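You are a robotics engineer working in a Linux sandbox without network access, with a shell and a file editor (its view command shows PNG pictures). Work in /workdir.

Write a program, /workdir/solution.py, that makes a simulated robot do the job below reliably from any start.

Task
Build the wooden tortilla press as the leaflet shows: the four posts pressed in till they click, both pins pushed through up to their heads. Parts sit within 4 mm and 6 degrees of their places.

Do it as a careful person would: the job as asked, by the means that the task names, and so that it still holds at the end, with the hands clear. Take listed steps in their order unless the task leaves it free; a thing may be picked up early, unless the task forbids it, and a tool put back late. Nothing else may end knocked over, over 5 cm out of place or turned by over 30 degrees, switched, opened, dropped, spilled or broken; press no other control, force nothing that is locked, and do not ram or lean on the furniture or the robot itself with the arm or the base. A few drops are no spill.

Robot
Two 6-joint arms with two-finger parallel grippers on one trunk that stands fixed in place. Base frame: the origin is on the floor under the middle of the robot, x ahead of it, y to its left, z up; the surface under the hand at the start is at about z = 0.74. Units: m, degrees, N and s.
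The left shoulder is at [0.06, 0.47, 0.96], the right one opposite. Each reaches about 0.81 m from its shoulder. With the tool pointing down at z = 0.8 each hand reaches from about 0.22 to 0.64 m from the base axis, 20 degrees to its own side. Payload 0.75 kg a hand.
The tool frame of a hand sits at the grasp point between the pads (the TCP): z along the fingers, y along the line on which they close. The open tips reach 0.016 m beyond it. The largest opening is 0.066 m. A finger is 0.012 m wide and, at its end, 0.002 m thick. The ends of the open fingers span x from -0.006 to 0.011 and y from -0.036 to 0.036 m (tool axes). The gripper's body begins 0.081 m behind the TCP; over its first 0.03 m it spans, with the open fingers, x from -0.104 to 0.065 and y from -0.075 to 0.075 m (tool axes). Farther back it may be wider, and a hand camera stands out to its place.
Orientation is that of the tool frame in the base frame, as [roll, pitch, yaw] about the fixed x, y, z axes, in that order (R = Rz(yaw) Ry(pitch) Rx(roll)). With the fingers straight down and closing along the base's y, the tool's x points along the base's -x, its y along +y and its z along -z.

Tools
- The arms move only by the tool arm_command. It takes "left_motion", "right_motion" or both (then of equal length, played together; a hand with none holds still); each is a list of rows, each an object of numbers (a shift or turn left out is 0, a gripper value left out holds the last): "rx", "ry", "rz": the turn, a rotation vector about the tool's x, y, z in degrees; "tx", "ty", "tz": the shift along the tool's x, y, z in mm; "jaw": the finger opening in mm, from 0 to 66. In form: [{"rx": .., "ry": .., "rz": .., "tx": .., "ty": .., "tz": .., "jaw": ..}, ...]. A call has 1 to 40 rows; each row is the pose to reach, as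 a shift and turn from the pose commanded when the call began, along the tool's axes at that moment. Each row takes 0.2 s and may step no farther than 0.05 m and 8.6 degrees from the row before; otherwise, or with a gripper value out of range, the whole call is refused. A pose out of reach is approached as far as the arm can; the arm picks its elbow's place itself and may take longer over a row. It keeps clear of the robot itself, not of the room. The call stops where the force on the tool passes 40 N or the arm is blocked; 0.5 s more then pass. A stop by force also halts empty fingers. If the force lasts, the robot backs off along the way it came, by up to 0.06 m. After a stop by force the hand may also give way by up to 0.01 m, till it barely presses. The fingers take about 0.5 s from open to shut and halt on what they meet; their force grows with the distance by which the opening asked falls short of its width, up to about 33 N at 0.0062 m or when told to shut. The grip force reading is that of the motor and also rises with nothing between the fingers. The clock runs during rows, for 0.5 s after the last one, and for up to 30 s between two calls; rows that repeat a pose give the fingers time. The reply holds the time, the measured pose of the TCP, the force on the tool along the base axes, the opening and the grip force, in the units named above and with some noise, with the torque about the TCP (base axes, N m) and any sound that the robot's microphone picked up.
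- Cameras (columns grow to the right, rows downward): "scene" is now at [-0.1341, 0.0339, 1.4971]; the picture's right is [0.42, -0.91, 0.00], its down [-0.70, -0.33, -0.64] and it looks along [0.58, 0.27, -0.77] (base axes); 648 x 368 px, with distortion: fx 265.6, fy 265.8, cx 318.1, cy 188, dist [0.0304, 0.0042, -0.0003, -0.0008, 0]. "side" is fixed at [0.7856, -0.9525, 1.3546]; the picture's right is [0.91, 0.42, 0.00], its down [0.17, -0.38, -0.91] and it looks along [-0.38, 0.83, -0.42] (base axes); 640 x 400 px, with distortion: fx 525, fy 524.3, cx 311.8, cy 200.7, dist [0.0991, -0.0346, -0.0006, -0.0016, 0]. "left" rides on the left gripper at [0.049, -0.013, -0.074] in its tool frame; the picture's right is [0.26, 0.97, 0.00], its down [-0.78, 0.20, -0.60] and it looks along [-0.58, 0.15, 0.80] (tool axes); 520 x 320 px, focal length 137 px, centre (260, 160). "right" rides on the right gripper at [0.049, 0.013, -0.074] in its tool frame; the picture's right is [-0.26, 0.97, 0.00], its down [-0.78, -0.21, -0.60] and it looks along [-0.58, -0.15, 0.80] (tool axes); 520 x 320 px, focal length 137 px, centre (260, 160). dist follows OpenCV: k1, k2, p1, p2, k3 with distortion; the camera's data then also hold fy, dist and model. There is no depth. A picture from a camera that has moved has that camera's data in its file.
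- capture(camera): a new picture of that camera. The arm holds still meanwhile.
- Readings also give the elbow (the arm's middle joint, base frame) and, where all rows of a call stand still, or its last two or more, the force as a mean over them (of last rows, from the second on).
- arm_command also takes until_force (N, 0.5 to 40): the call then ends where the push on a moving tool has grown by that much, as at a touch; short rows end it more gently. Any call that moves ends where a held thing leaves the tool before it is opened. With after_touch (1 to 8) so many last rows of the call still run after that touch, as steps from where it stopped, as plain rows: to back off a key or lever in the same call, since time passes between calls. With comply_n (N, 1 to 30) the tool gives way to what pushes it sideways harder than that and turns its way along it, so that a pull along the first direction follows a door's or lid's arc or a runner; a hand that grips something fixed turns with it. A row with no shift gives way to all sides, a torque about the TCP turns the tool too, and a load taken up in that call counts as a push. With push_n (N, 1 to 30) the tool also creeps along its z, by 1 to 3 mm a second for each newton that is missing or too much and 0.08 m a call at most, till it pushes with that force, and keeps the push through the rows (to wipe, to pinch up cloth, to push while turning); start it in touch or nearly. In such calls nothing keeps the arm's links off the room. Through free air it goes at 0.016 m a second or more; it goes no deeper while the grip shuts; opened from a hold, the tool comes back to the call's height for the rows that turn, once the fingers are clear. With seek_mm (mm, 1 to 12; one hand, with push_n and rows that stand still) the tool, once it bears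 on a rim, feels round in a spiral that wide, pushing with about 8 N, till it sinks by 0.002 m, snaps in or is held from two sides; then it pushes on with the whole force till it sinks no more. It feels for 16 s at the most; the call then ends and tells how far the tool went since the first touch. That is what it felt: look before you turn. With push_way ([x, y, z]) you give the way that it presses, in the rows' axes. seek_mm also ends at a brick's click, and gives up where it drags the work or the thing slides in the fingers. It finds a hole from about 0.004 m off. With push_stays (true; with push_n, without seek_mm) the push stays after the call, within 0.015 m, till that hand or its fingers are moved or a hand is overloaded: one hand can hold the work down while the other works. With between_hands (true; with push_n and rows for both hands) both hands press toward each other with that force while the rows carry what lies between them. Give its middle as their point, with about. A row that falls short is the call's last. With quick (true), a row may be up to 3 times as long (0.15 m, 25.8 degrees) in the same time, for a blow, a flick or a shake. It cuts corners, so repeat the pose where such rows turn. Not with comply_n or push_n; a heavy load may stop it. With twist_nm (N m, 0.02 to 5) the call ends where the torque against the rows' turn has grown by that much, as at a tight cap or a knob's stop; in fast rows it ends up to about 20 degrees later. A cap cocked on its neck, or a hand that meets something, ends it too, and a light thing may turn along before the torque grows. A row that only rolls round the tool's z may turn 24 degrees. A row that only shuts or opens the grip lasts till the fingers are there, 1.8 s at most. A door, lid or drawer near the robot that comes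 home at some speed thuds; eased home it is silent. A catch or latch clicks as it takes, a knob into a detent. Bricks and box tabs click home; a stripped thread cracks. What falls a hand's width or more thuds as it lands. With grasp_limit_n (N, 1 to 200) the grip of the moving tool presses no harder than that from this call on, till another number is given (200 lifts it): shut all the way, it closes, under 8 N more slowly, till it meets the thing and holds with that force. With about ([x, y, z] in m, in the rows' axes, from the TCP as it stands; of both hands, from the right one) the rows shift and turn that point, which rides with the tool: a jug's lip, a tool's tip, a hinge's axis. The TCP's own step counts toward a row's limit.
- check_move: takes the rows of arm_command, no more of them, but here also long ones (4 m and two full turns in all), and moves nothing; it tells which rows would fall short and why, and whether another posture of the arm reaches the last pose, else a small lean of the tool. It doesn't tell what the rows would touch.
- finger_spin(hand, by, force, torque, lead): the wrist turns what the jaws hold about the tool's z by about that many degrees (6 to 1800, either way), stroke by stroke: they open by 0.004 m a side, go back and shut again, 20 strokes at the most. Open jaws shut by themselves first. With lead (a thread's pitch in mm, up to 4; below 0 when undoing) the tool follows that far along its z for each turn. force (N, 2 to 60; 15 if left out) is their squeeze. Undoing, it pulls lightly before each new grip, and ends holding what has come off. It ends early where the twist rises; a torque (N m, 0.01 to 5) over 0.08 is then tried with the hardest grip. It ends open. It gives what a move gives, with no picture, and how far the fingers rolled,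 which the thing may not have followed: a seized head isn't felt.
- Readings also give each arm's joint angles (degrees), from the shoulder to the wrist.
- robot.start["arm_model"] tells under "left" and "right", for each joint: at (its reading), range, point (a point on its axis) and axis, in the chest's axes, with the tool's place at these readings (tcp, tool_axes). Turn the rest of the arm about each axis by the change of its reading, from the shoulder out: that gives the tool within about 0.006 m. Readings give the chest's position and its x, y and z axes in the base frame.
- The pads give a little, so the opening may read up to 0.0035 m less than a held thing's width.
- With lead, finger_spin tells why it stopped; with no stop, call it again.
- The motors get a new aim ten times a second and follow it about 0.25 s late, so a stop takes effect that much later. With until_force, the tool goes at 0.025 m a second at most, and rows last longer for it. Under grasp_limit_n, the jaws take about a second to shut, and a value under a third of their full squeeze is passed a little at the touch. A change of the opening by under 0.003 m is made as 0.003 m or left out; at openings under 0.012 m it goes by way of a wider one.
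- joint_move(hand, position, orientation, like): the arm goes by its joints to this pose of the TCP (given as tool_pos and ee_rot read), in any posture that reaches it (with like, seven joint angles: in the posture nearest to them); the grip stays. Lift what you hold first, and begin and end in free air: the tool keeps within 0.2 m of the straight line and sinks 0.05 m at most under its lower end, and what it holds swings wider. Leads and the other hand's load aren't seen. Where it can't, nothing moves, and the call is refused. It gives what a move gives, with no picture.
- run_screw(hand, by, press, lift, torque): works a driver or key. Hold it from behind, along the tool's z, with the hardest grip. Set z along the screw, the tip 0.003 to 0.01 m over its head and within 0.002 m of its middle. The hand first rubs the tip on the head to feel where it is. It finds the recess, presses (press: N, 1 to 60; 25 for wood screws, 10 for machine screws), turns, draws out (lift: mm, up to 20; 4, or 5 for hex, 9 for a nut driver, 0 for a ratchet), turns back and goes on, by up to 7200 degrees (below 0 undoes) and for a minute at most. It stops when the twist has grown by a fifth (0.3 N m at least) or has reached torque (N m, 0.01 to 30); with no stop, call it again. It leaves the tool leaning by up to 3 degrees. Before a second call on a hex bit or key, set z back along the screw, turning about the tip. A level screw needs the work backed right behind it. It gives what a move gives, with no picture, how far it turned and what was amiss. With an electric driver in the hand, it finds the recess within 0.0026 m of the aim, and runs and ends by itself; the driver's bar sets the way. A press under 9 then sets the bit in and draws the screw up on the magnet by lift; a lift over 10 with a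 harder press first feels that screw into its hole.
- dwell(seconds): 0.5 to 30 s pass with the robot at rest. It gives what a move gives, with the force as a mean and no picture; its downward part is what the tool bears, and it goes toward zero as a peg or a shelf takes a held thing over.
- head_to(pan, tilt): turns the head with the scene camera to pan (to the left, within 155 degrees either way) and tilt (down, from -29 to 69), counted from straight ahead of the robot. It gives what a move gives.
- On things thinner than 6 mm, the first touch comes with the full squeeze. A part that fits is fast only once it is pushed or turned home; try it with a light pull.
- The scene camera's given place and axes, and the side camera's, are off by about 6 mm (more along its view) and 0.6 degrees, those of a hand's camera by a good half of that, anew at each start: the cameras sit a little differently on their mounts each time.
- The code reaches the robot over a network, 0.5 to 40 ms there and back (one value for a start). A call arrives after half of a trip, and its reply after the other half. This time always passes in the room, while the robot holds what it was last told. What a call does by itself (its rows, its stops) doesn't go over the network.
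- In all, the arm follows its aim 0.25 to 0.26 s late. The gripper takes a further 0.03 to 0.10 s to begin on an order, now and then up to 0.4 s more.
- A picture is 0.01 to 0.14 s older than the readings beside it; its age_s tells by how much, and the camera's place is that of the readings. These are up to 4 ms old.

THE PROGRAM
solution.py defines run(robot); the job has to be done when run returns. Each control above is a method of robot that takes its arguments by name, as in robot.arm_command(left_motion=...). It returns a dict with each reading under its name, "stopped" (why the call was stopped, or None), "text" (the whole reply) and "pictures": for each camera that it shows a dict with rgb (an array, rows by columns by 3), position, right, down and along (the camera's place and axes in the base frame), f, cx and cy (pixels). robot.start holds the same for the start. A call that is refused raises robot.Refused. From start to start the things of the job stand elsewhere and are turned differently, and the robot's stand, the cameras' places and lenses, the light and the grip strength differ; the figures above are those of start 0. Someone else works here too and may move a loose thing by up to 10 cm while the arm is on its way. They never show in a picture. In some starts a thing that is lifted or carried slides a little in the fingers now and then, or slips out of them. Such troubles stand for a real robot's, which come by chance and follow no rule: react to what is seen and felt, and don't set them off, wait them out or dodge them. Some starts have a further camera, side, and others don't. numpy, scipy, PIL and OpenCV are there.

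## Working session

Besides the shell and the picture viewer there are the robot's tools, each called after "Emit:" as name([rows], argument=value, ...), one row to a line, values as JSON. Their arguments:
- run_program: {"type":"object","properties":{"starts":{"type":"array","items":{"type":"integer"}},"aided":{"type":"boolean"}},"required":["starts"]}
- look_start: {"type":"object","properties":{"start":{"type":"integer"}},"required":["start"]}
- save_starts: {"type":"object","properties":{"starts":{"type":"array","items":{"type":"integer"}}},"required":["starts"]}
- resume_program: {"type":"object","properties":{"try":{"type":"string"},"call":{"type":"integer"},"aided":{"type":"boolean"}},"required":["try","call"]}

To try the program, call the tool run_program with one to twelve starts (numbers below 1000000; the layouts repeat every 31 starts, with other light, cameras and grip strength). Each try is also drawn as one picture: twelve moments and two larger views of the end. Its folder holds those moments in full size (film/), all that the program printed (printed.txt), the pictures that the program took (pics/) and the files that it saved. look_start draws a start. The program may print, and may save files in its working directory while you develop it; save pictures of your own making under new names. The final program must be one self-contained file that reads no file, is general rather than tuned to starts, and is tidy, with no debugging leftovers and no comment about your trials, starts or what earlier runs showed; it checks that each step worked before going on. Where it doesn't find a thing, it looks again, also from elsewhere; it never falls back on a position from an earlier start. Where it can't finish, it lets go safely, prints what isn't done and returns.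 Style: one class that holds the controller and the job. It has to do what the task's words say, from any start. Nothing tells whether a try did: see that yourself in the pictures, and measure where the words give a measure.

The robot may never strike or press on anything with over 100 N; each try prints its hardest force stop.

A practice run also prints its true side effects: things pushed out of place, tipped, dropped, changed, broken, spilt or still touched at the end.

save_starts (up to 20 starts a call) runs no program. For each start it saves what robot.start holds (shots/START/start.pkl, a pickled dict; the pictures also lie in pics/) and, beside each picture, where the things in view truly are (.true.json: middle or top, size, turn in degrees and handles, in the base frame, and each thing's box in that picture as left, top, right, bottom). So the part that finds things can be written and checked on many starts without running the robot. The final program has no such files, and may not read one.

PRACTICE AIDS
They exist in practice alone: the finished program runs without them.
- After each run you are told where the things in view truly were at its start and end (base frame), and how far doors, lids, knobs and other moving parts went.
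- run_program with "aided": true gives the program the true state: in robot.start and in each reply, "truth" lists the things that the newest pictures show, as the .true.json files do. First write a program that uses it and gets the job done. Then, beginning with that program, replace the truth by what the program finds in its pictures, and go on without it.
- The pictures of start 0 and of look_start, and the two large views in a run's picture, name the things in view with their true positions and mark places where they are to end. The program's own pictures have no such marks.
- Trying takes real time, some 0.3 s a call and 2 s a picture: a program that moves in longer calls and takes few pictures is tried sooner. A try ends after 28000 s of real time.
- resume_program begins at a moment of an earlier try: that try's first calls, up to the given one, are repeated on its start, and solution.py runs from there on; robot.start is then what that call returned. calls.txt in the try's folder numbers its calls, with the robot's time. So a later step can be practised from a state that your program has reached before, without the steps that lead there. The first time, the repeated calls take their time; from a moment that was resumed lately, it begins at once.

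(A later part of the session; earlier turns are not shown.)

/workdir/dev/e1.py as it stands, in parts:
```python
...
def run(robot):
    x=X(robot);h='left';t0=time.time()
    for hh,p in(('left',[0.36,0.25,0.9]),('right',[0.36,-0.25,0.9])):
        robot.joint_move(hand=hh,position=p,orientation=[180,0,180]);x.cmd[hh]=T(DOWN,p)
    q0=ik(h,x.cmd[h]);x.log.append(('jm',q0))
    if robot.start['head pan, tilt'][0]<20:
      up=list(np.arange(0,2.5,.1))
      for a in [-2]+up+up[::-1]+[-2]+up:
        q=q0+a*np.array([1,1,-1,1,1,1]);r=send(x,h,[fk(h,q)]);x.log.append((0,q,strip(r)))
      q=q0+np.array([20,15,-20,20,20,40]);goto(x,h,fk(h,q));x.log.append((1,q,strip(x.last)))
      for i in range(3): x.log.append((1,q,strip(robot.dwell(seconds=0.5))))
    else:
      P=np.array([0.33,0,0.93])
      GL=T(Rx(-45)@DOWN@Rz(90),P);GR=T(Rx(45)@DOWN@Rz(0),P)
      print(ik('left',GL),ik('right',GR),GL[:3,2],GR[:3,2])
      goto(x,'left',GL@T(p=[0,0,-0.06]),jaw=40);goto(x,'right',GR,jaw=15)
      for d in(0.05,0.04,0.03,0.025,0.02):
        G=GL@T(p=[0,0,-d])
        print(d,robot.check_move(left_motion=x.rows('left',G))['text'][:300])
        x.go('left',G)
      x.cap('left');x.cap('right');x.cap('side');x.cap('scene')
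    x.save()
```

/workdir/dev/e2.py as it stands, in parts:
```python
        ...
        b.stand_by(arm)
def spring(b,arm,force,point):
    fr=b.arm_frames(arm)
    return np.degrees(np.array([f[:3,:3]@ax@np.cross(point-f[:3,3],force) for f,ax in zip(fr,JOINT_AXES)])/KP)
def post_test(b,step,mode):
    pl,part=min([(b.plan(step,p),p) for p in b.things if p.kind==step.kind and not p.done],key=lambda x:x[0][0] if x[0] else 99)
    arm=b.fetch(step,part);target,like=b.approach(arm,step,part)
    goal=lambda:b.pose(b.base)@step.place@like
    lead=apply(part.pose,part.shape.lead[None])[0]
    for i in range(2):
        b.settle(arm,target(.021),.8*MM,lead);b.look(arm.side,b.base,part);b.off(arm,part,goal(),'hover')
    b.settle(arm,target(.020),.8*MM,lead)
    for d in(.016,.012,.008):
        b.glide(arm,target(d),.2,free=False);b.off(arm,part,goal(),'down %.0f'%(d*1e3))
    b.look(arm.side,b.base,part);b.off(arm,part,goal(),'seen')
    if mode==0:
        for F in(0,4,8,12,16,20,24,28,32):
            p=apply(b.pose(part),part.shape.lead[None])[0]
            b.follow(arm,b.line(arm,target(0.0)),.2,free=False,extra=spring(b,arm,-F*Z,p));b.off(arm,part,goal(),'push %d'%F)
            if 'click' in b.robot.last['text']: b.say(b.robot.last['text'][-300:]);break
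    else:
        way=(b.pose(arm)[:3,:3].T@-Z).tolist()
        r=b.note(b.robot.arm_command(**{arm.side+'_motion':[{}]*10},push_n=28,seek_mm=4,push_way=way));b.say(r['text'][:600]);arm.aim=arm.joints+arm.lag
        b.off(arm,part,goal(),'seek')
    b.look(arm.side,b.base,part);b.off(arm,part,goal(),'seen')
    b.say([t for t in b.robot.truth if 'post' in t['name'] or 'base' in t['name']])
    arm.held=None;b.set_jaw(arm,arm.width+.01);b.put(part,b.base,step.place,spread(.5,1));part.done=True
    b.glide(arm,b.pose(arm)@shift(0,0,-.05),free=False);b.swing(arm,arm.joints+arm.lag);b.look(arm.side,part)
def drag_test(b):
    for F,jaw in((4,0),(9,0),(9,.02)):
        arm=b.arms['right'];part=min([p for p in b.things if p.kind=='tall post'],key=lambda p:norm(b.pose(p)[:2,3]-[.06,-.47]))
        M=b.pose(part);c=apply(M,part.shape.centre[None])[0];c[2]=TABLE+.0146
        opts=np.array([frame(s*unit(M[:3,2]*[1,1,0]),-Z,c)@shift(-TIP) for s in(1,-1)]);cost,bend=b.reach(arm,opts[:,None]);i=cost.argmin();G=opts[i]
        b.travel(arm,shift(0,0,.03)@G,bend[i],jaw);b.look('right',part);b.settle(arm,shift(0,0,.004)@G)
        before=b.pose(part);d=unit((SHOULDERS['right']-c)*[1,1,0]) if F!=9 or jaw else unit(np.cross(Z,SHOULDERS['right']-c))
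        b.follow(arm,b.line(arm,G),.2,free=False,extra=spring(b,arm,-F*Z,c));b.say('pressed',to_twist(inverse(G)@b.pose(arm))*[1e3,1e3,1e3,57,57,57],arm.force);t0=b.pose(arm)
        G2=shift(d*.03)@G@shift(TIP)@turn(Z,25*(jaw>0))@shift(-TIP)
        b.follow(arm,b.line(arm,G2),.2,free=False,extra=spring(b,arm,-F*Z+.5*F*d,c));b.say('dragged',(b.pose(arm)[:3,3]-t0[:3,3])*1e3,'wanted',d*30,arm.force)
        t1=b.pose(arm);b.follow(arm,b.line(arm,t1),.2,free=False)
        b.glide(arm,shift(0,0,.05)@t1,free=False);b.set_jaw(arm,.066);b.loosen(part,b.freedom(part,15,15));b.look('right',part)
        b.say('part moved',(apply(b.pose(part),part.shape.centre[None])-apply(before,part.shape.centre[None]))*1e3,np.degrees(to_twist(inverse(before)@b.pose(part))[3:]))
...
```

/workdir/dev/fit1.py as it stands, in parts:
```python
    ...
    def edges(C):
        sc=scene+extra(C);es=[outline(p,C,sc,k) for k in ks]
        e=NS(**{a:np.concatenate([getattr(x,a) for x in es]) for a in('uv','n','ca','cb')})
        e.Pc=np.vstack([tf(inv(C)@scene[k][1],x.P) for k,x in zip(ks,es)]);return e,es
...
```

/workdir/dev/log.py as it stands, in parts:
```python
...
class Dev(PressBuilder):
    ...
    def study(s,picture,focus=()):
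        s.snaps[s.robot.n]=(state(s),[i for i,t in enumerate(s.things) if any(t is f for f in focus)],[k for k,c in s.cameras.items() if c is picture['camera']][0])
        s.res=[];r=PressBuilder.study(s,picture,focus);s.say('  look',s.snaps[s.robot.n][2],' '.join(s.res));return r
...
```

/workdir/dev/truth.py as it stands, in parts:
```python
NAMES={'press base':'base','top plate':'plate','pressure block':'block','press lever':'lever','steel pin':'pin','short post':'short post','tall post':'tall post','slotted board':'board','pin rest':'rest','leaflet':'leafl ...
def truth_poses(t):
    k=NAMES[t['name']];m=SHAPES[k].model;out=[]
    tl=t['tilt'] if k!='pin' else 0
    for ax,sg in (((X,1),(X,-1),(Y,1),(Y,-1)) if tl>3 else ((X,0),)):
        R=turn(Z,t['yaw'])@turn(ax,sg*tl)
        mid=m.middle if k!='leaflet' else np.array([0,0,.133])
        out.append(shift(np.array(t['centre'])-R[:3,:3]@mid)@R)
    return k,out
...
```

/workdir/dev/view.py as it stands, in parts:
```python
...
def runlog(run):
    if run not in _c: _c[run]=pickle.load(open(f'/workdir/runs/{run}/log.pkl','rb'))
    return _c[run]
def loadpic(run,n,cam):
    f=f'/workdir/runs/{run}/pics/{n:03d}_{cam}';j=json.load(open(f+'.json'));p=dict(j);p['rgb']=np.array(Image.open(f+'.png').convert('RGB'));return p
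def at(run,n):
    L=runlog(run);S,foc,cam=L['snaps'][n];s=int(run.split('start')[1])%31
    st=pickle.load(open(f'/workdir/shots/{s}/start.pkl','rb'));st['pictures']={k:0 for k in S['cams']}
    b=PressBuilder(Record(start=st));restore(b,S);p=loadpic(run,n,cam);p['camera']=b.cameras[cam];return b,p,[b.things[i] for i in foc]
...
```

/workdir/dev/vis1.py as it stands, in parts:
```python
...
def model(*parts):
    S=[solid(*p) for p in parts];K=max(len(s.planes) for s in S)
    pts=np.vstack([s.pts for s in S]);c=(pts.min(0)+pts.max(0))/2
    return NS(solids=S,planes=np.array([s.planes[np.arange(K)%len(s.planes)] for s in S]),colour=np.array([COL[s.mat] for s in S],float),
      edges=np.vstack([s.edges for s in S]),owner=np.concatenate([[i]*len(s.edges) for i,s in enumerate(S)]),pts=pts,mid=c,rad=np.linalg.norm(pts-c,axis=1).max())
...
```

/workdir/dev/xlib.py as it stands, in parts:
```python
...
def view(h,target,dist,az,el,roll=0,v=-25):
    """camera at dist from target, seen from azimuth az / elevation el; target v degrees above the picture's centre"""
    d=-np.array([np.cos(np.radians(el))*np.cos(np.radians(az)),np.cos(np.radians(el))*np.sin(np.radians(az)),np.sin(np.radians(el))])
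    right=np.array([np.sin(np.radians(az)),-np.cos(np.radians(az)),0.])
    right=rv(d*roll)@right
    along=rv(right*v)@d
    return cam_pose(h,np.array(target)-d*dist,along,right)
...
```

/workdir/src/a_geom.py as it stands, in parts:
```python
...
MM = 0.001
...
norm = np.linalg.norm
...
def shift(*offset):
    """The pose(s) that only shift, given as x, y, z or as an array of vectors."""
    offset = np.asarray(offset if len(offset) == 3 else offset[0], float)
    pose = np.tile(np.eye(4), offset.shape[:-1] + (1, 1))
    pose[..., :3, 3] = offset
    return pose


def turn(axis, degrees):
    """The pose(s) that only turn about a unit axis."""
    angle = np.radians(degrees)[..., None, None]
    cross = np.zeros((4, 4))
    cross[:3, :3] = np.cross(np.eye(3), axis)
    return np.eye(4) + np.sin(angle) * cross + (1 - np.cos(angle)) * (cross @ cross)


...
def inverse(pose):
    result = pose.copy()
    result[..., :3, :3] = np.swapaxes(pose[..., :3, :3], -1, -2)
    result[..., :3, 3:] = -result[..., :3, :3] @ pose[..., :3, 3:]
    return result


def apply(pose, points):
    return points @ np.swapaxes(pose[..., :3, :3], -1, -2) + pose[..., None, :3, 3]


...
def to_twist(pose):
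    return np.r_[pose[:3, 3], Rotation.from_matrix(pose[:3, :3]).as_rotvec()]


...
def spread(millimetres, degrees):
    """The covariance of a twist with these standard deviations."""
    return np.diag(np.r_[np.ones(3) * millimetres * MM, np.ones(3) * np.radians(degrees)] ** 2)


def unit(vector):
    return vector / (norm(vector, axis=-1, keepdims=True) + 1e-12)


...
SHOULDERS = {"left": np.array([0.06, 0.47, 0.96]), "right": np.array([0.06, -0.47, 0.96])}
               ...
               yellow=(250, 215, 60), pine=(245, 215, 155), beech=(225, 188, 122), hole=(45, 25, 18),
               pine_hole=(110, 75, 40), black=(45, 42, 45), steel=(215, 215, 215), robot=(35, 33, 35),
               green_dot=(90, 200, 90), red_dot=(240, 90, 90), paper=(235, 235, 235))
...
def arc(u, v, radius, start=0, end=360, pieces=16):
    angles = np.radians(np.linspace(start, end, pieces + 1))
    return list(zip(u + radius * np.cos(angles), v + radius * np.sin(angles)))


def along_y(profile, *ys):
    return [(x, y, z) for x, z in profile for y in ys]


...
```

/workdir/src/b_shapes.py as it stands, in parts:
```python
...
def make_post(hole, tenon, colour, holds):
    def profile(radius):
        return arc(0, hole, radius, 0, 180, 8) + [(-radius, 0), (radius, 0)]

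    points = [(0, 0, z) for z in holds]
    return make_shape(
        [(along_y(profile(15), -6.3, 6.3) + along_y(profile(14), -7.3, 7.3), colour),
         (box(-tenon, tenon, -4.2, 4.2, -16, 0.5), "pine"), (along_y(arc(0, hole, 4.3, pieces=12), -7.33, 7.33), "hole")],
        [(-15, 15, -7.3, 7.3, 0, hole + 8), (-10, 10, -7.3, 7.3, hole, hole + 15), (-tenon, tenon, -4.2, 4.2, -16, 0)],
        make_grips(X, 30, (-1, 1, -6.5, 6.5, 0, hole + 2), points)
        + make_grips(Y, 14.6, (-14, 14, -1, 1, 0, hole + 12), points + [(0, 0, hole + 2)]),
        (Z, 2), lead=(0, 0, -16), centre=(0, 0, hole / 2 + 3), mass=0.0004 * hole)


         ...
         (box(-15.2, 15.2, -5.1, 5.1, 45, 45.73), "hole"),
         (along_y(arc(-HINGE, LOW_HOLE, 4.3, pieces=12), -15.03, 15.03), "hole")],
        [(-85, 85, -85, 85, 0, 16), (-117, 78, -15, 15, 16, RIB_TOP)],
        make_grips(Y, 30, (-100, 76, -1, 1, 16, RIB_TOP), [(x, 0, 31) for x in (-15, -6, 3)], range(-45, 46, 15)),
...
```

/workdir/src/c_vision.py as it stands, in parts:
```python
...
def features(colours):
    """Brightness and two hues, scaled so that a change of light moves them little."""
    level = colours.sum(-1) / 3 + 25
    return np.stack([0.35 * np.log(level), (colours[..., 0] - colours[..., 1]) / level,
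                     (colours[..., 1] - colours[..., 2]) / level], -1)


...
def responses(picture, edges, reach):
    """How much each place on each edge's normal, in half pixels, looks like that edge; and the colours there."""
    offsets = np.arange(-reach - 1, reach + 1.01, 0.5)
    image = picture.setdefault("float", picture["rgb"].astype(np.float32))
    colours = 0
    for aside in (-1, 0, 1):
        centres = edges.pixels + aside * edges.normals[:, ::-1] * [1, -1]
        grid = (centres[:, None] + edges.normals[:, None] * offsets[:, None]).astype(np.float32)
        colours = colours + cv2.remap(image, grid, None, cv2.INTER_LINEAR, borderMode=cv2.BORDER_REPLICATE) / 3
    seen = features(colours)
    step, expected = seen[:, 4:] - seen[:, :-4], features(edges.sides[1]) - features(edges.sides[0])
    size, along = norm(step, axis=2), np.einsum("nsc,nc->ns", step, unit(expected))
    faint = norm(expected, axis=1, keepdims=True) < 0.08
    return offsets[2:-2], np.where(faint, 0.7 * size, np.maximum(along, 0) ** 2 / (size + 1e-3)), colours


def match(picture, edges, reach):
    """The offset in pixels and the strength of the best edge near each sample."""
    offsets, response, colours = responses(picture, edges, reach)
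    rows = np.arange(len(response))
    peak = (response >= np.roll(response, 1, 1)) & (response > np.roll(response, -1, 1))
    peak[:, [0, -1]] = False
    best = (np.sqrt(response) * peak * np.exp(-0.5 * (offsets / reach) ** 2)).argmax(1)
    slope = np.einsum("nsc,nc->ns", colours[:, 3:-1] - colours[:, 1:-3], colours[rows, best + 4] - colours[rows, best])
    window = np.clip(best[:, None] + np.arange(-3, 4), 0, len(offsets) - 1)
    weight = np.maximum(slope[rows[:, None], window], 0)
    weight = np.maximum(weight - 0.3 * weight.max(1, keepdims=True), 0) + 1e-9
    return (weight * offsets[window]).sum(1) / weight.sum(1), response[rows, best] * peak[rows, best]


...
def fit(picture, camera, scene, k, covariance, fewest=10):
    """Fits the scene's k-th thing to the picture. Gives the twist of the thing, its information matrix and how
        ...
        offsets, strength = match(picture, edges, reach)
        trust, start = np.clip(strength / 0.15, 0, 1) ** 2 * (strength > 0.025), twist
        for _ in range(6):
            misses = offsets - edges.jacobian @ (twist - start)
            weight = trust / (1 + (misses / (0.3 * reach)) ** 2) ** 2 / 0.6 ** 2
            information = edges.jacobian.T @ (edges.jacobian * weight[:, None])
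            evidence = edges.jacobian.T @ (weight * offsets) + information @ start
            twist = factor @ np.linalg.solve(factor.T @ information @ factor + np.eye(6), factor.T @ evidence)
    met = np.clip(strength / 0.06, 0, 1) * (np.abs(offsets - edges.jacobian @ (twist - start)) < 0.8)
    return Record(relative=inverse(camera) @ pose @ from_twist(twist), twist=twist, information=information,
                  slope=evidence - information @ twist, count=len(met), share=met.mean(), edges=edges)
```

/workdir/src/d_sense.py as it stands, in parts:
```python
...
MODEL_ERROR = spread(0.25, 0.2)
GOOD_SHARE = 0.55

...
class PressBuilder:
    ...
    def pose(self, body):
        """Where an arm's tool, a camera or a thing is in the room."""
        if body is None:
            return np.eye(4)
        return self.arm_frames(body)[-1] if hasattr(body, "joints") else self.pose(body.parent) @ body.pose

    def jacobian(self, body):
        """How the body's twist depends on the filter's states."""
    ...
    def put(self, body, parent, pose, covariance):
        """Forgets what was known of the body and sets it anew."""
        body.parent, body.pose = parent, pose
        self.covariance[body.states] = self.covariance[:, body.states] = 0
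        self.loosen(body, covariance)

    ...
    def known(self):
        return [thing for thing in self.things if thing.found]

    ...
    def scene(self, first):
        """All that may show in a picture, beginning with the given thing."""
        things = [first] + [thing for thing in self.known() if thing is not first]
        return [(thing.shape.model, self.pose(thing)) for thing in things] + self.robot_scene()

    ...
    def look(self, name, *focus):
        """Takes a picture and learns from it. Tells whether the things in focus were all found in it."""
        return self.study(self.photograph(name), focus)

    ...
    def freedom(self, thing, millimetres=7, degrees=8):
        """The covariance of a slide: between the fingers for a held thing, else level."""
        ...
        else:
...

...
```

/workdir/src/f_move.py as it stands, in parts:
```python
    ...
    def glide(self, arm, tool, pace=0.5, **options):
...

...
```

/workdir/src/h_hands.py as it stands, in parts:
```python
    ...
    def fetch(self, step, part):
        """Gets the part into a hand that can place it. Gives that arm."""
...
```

```bash
cd /workdir && ls runs/010_start7/ runs/010_start7/pics | tr '\n' ' '; head -8 runs/010_start7/calls.txt | cut -c1-150; cat runs/010_start7/pics/000_left.json
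```

```text
runs/010_start7/: calls.txt film film.png log.pkl log.txt pics printed.txt solution.py  runs/010_start7/pics: 000_left.json 000_left.png 000_right.json 000_right.png 000_scene.json 000_scene.png 000_side.json 000_side.png 003_scene.json 003_scene.png 005_left.json 005_left.png 008_left.json 008_left.png 011_left.json 011_left.png 013_right.json 013_right.png 016_right.json 016_right.png 018_right.json 018_right.png 023_right.json 023_right.png 025_right.json 025_right.png 032_right.json 032_right.png 036_right.json 036_right.png 039_left.json 039_left.png 041_left.json 041_left.png 1 1.8 s joint_move
2 3.4 s joint_move
3 3.4 s capture
4 5.8 s arm_command
5 5.8 s capture
6 8.6 s arm_command
7 8.6 s capture
8 13.6 s arm_command
{"position": [0.2827, 0.1113, 1.1089], "right": [-0.2522, 0.9675, 0.0202], "down": [0.7843, 0.1921, 0.59], "along": [0.5669, 0.1646, -0.8072], "f": 136.8, "cx": 260.0, "cy": 160.0, "age_s": 0.018}
```

```bash
cd /workdir && python3 - <<'E'
s=open('dev/view.py').read()
s=s.replace("""    f=f'/workdir/runs/{run}/pics/{n:03d}_{cam}';j=""","""    caps=[c[0] for c in runlog(run)['calls'] if c[1]=='capture' and c[2]['camera']==cam];fs=sorted(glob.glob(f'/workdir/runs/{run}/pics/*_{cam}.png'),key=lambda f:int(os.path.basename(f).split('_')[0]))
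    f=fs[len(fs)-len(caps):][caps.index(n)][:-4] if n else fs[0][:-4];j=""")
open('dev/view.py','w').write(s)
E
./py dev/view.py 010_start7:33 010_start7:26 010_start7:13:pin 010_start3:28 010_start3:47 010_start7:18:short_post:0
```

```text
(no output)
```

View /workdir/tmp/m.png

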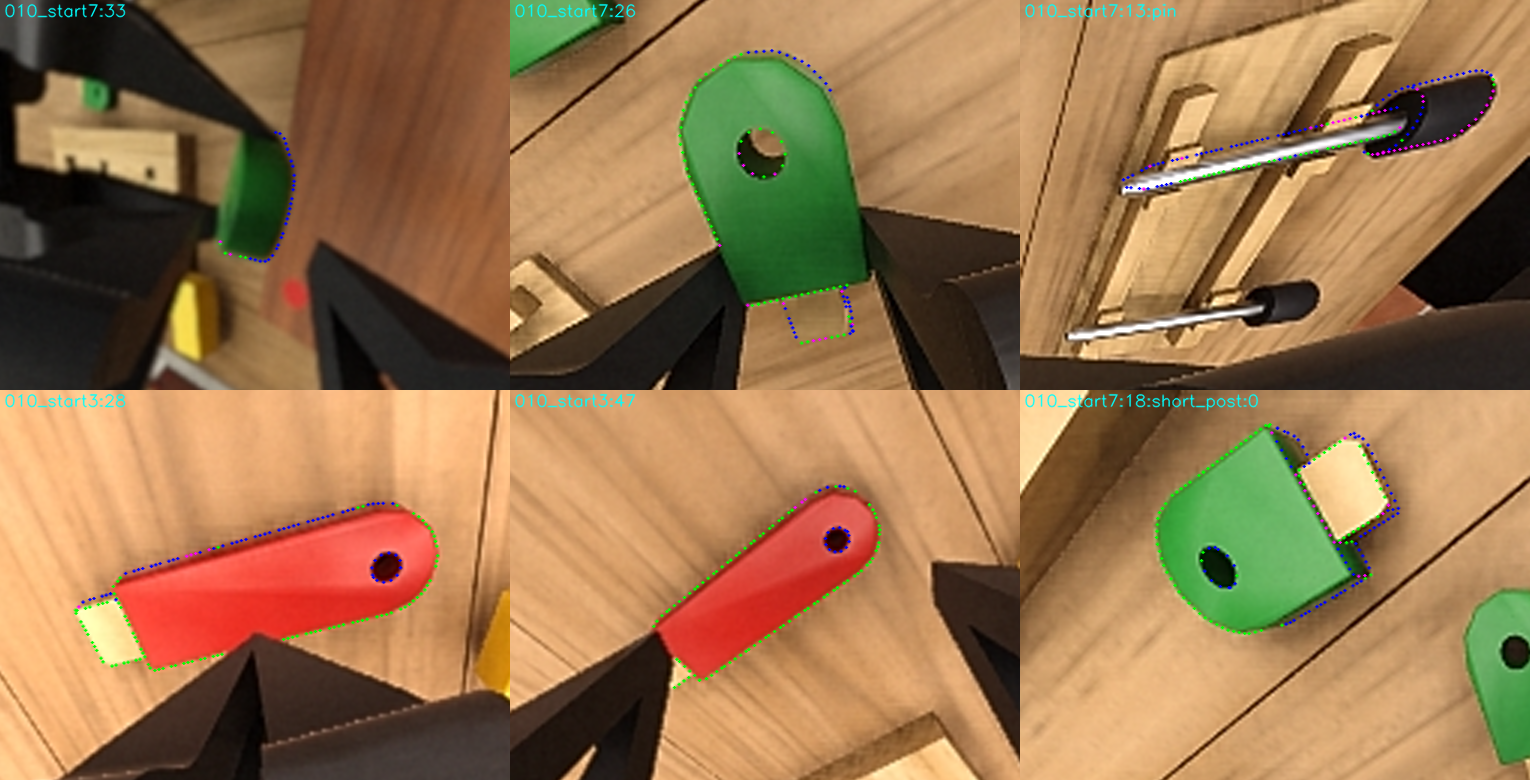

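```bash
cd /workdir && python3 - <<'E'
s=open('src/c_vision.py').read()
s=s.replace("level = colours.sum(-1) / 3 + 25","level = colours.sum(-1) / 3 + 15")
old=s[s.index("    size, along = norm(step, axis=2)"):s.index("def match(")]
s=s.replace(old,'''    scale = np.c_[np.full(len(expected), 0.2), np.repeat(0.1 + 0.22 * norm(expected[:, 1:], axis=1)[:, None], 2, 1)]
    actual, wanted = step / scale[:, None], (expected / scale)[:, None]
    part = np.clip((actual * wanted).sum(2) / ((wanted ** 2).sum(2) + 1e-6), 0.5, 1.4)
    likeness = np.exp(-0.5 * ((actual - part[..., None] * wanted) ** 2).sum(2))
    return offsets[2:-2], norm(step, axis=2) * likeness, colours


''')
s=s.replace('''    met = np.clip(strength / 0.06, 0, 1) * (np.abs(offsets - edges.jacobian @ (twist - start)) < 0.8)
''','''    slack = np.clip(0.4 * MM * norm(edges.jacobian[:, :3], axis=1), 0.8, 1.3)
    met = np.clip((strength - 0.015) / 0.05, 0, 1) * (np.abs(offsets - edges.jacobian @ (twist - start)) < slack)
    plain = np.clip(norm(features(edges.sides[1]) - features(edges.sides[0]), axis=1) / 0.4, 0.25, 1)
''').replace("share=met.mean(), edges=edges)","share=met @ plain / plain.sum(), edges=edges)")
open('src/c_vision.py','w').write(s)
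s=open('src/a_geom.py').read()
s=s.replace("pine_hole=(110, 75, 40),","pine_hole=(110, 75, 40), green_hole=(18, 45, 16), red_hole=(70, 14, 12),\n              ")
open('src/a_geom.py','w').write(s)
s=open('src/b_shapes.py').read()
s=s.replace('''(along_y(arc(0, hole, 4.3, pieces=12), -7.33, 7.33), "hole")],''','''
         (along_y(arc(0, hole, 4.3, pieces=12), -7.33, 7.33), colour + "_hole")],''').replace('"pine"), \n','"pine"),\n')
s=s.replace('''-15.03, 15.03), "hole")],
        [(-161''','''-15.03, 15.03), "pine_hole")],
        [(-161''')
open('src/b_shapes.py','w').write(s)
E
cat > dev/shares.py <<'E'
from dev.view import *
import collections
D=collections.defaultdict(list)
for run in sys.argv[1:]:
    for n in runlog(run)['snaps']:
        b,p,foc=at(run,n);b.study(p,foc)
        if n<6: continue
        for t in b.known():
            sc=b.scene(t);C=b.pose(p['camera']);r=fit(p,C,sc,0,spread(.5,.5))
            if r and r.count>25:
                D[t.kind].append(r.share)
                if t.parent is None:
                    sc[0]=(sc[0][0],shift(.03,-.035,0)@sc[0][1]@turn(Z,20));r=fit(p,C,sc,0,b.freedom(t))
                    if r and r.count>25: D[t.kind+' wrong'].append(r.share)
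for k in sorted(D): print('%18s'%k,len(D[k]),np.percentile(D[k],[0,5,25,50,75,95,100]))
E
./py dev/shares.py 010_start7 010_start3 010_start28; F=6 W=90,80 ./py dev/view.py 010_start7:33 010_start7:26 010_start7:13:pin:0 010_start3:28 010_start7:29 010_start7:18:short_post:0
```

```text
              base 19 [0.8 0.8 0.9 0.9 1.  1.  1. ]
        base wrong 19 [0.  0.  0.1 0.1 0.2 0.8 0.9]
             block 15 [0.5 0.5 0.7 0.8 0.9 0.9 0.9]
       block wrong 12 [0.1 0.1 0.1 0.2 0.3 0.5 0.5]
             board 23 [0.8 0.9 0.9 1.  1.  1.  1. ]
       board wrong 22 [0.1 0.1 0.1 0.1 0.2 0.2 0.3]
           leaflet 13 [0.7 0.8 0.8 1.  1.  1.  1. ]
     leaflet wrong 12 [0.1 0.1 0.1 0.3 0.3 0.5 0.6]
             lever 13 [0.8 0.8 0.9 0.9 1.  1.  1. ]
       lever wrong 11 [0.1 0.1 0.2 0.3 0.5 0.7 0.7]
               pin 18 [0.1 0.3 0.4 0.5 0.6 0.7 0.7]
         pin wrong 18 [0.2 0.2 0.2 0.3 0.3 0.3 0.5]
             plate 11 [0.5 0.6 0.7 0.7 0.8 0.9 0.9]
       plate wrong 11 [0.  0.1 0.1 0.3 0.3 0.4 0.4]
              rest 15 [0.6 0.6 0.7 0.8 0.8 0.9 0.9]
        rest wrong 15 [0.  0.1 0.1 0.3 0.3 0.5 0.6]
        short post 25 [0.6 0.6 0.8 0.8 0.9 1.  1. ]
  short post wrong 15 [0.  0.  0.1 0.1 0.1 0.3 0.4]
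         tall post 31 [0.  0.3 0.7 0.9 1.  1.  1. ]
   tall post wrong 29 [0.  0.  0.1 0.2 0.3 0.6 0.8]
```

View /workdir/tmp/m.png

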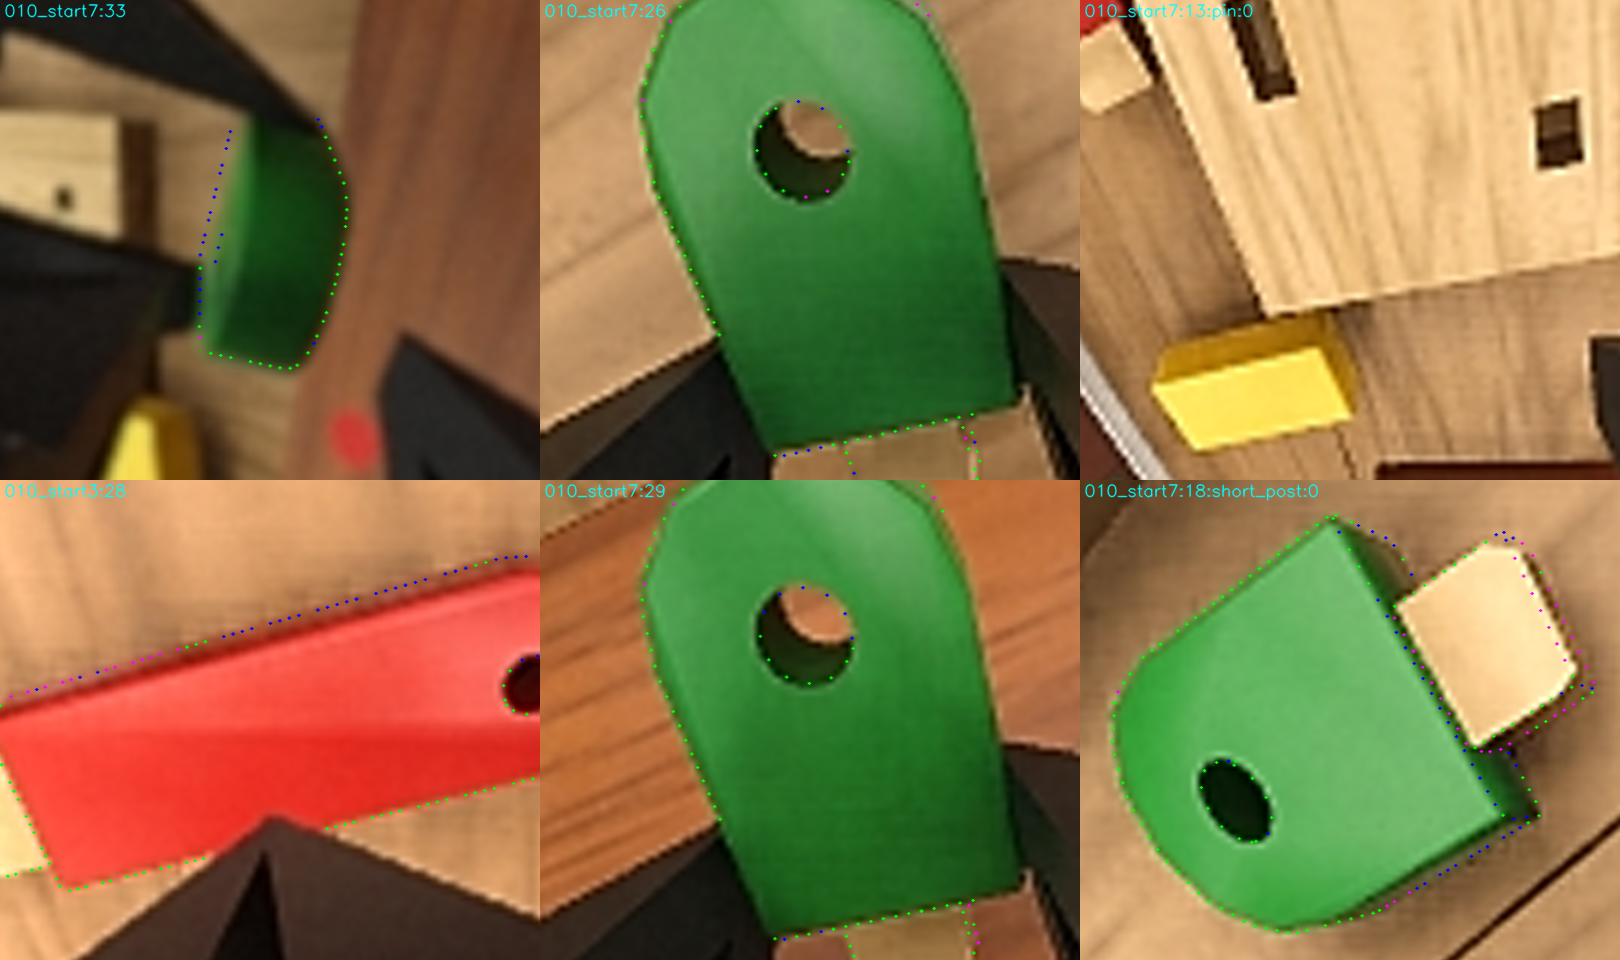

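```bash
cd /workdir && python3 - <<'E'
s=open('dev/e2.py').read()
s=s.replace("""    arm=b.fetch(step,part);target""","""    for i in range(3):
        try: arm=b.fetch(step,part);break
        except Setback: retruth(b,part)
    target""")
s=s.replace("def spring(","""def retruth(b,part):
    if part.parent is not None: return
    for a in b.arms.values():
        if b.pose(a)[2,3]<.83: b.glide(a,shift(0,0,.07)@b.pose(a))
    b.look('scene');c=lambda t:apply(b.pose(t),t.shape.model.middle[None])[0]
    ts=[t for t in b.robot.truth if NAMES.get(t['name'])==part.kind and all(norm(c(o)-t['centre'])>.01 for o in b.things if o is not part)]
    if ts:
        P=min(truth_poses(ts[0])[1],key=lambda P:norm(to_twist(inverse(P)@b.pose(part))[3:]));b.put(part,None,P,spread(2,2))
def spring(""")
s=s.replace("for F,jaw in((4,0),(9,0),(9,.02)):","for F,jaw in((6,.02),(12,.04),(6,.012)):").replace("d=unit((SHOULDERS['right']-c)*[1,1,0]) if F!=9 or jaw else unit(np.cross(Z,SHOULDERS['right']-c))","d=unit((SHOULDERS['right']-c)*[1,1,0])*.3")
s=s.replace("b.glide(arm,shift(0,0,.05)@t1,free=False)","b.look('right');b.glide(arm,shift(0,0,.05)@t1,free=False)")
open('dev/e2.py','w').write(s)
E
sed -i 's/GOOD_SHARE = 0.55/GOOD_SHARE = 0.45/' src/d_sense.py
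./mk dev/truth.py dev/log.py dev/e2.py && ./py -c "import solution"
```

```text
(no output)
```

Emit:
run_program(starts=[7,28,3], aided=true)

```text
start 7: the program ran to its end; ended at 178 s after 131 calls; force stops 0; side effects: none; picture: runs/011_start7/film.png
truly, at the start (base frame, m): press base middle [0.402, 0.11, 0.751], turned -8.0 degrees; top plate middle [0.337, 0.412, 0.763], turned 110.0 degrees; pressure block middle [0.541, -0.058, 0.757], turned -175.0 degrees; press lever middle [0.625, 0.383, 0.752], turned -55.0 degrees; steel pin middle [0.286, -0.046, 0.764], turned -89.0 degrees; steel pin middle [0.288, -0.118, 0.764], turned -89.0 degrees; short post middle [0.378, -0.215, 0.747], turned 172.0 degrees; short post middle [0.309, -0.25, 0.747], turned 74.0 degrees; tall post middle [0.557, -0.199, 0.747], turned 10.0 degrees; tall post middle [0.542, -0.341, 0.747], turned 105.0 degrees; pin rest middle [0.292, -0.082, 0.752], turned -89.0 degrees; slotted board middle [0.47, -0.19, 0.75], turned -90.0 degrees; leaflet middle [0.702, 0.042, 0.873], turned -90.0 degrees
truly, at the end (base frame, m): press base middle [0.402, 0.109, 0.751], turned -8.0 degrees; top plate middle [0.337, 0.412, 0.763], turned 110.0 degrees; pressure block middle [0.541, -0.058, 0.757], turned -175.0 degrees; press lever middle [0.625, 0.383, 0.752], turned -55.0 degrees; steel pin middle [0.286, -0.046, 0.764], turned -89.0 degrees; steel pin middle [0.288, -0.118, 0.764], turned -89.0 degrees; short post middle [0.305, 0.147, 0.778], turned 172.0 degrees; short post middle [0.334, 0.098, 0.777], turned 162.0 degrees; tall post middle [0.557, -0.199, 0.747], turned 10.0 degrees; tall post middle [0.542, -0.341, 0.747], turned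 105.0 degrees; pin rest middle [0.292, -0.082, 0.752], turned -89.0 degrees; slotted board middle [0.47, -0.19, 0.75], turned -90.0 degrees; leaflet middle [0.702, 0.042, 0.873], turned -90.0 degrees

start 28: the program ran to its end; ended at 148 s after 117 calls; force stops 0; side effects: none; picture: runs/011_start28/film.png
truly, at the start (base frame, m): press base middle [0.319, 0.07, 0.751], turned 89.0 degrees; top plate middle [0.354, 0.367, 0.763], turned 180.0 degrees; pressure block middle [0.567, -0.166, 0.757], turned -71.0 degrees; press lever middle [0.518, 0.253, 0.752], turned -78.0 degrees; steel pin middle [0.336, -0.137, 0.764], turned -103.0 degrees; steel pin middle [0.319, -0.206, 0.764], turned -103.0 degrees; short post middle [0.367, -0.336, 0.747], turned 81.0 degrees; short post middle [0.5, 0.04, 0.747], turned 137.0 degrees; tall post middle [0.592, -0.297, 0.747], turned 29.0 degrees; tall post middle [0.549, -0.037, 0.747], turned 118.0 degrees; slotted board middle [0.47, -0.19, 0.75], turned -90.0 degrees; pin rest middle [0.332, -0.173, 0.752], turned -103.0 degrees
truly, at the end (base frame, m): press base middle [0.317, 0.071, 0.751], turned 91.0 degrees; top plate middle [0.354, 0.367, 0.763], turned 180.0 degrees; pressure block middle [0.567, -0.166, 0.757], turned -71.0 degrees; press lever middle [0.518, 0.253, 0.752], turned -78.0 degrees; steel pin middle [0.336, -0.137, 0.764], turned -103.0 degrees; steel pin middle [0.319, -0.206, 0.764], turned -103.0 degrees; short post middle [0.367, -0.336, 0.747], turned 81.0 degrees; short post middle [0.5, 0.04, 0.747], turned 137.0 degrees; tall post middle [0.339, 0.173, 0.802], turned 91.0 degrees; tall post middle [0.292, 0.172, 0.802], turned 90.0 degrees; pin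 rest middle [0.332, -0.173, 0.752], turned -103.0 degrees; slotted board middle [0.47, -0.19, 0.75], turned -90.0 degrees; leaflet middle [0.712, 0.003, 0.873], turned -90.0 degrees

start 3: the program ran to its end; ended at 68 s after 51 calls; force stops 0; side effects: none; picture: runs/011_start3/film.png
truly, at the start (base frame, m): press base middle [0.31, 0.132, 0.751], turned -95.0 degrees; top plate middle [0.322, 0.435, 0.763], turned 11.0 degrees; pressure block middle [0.276, -0.287, 0.757], turned -12.0 degrees; press lever middle [0.545, 0.386, 0.752], turned 58.0 degrees; steel pin middle [0.249, -0.069, 0.764], turned -73.0 degrees; steel pin middle [0.27, -0.137, 0.764], turned -73.0 degrees; short post middle [0.492, 0.196, 0.747], turned -50.0 degrees; short post middle [0.514, 0.063, 0.747], turned 4.0 degrees; tall post middle [0.513, -0.146, 0.747], turned -177.0 degrees; tall post middle [0.401, -0.308, 0.747], turned -87.0 degrees; slotted board middle [0.42, -0.14, 0.75], turned -90.0 degrees; pin rest middle [0.265, -0.101, 0.752], turned -73.0 degrees; leaflet middle [0.673, 0.029, 0.873], turned -96.0 degrees
truly, at the end (base frame, m): press base middle [0.31, 0.132, 0.751], turned -95.0 degrees; top plate middle [0.322, 0.435, 0.763], turned 11.0 degrees; pressure block middle [0.276, -0.287, 0.757], turned -12.0 degrees; press lever middle [0.545, 0.386, 0.752], turned 58.0 degrees; steel pin middle [0.249, -0.069, 0.764], turned -73.0 degrees; steel pin middle [0.27, -0.137, 0.764], turned -73.0 degrees; short post middle [0.492, 0.196, 0.747], turned -50.0 degrees; short post middle [0.514, 0.063, 0.747], turned 4.0 degrees; tall post middle [0.513, -0.146, 0.747], turned -177.0 degrees; tall post middle [0.4, -0.308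, 0.747], turned -87.0 degrees; slotted board middle [0.42, -0.14, 0.75], turned -90.0 degrees; pin rest middle [0.265, -0.101, 0.752], turned -73.0 degrees; leaflet middle [0.673, 0.029, 0.873], turned -96.0 degrees
```

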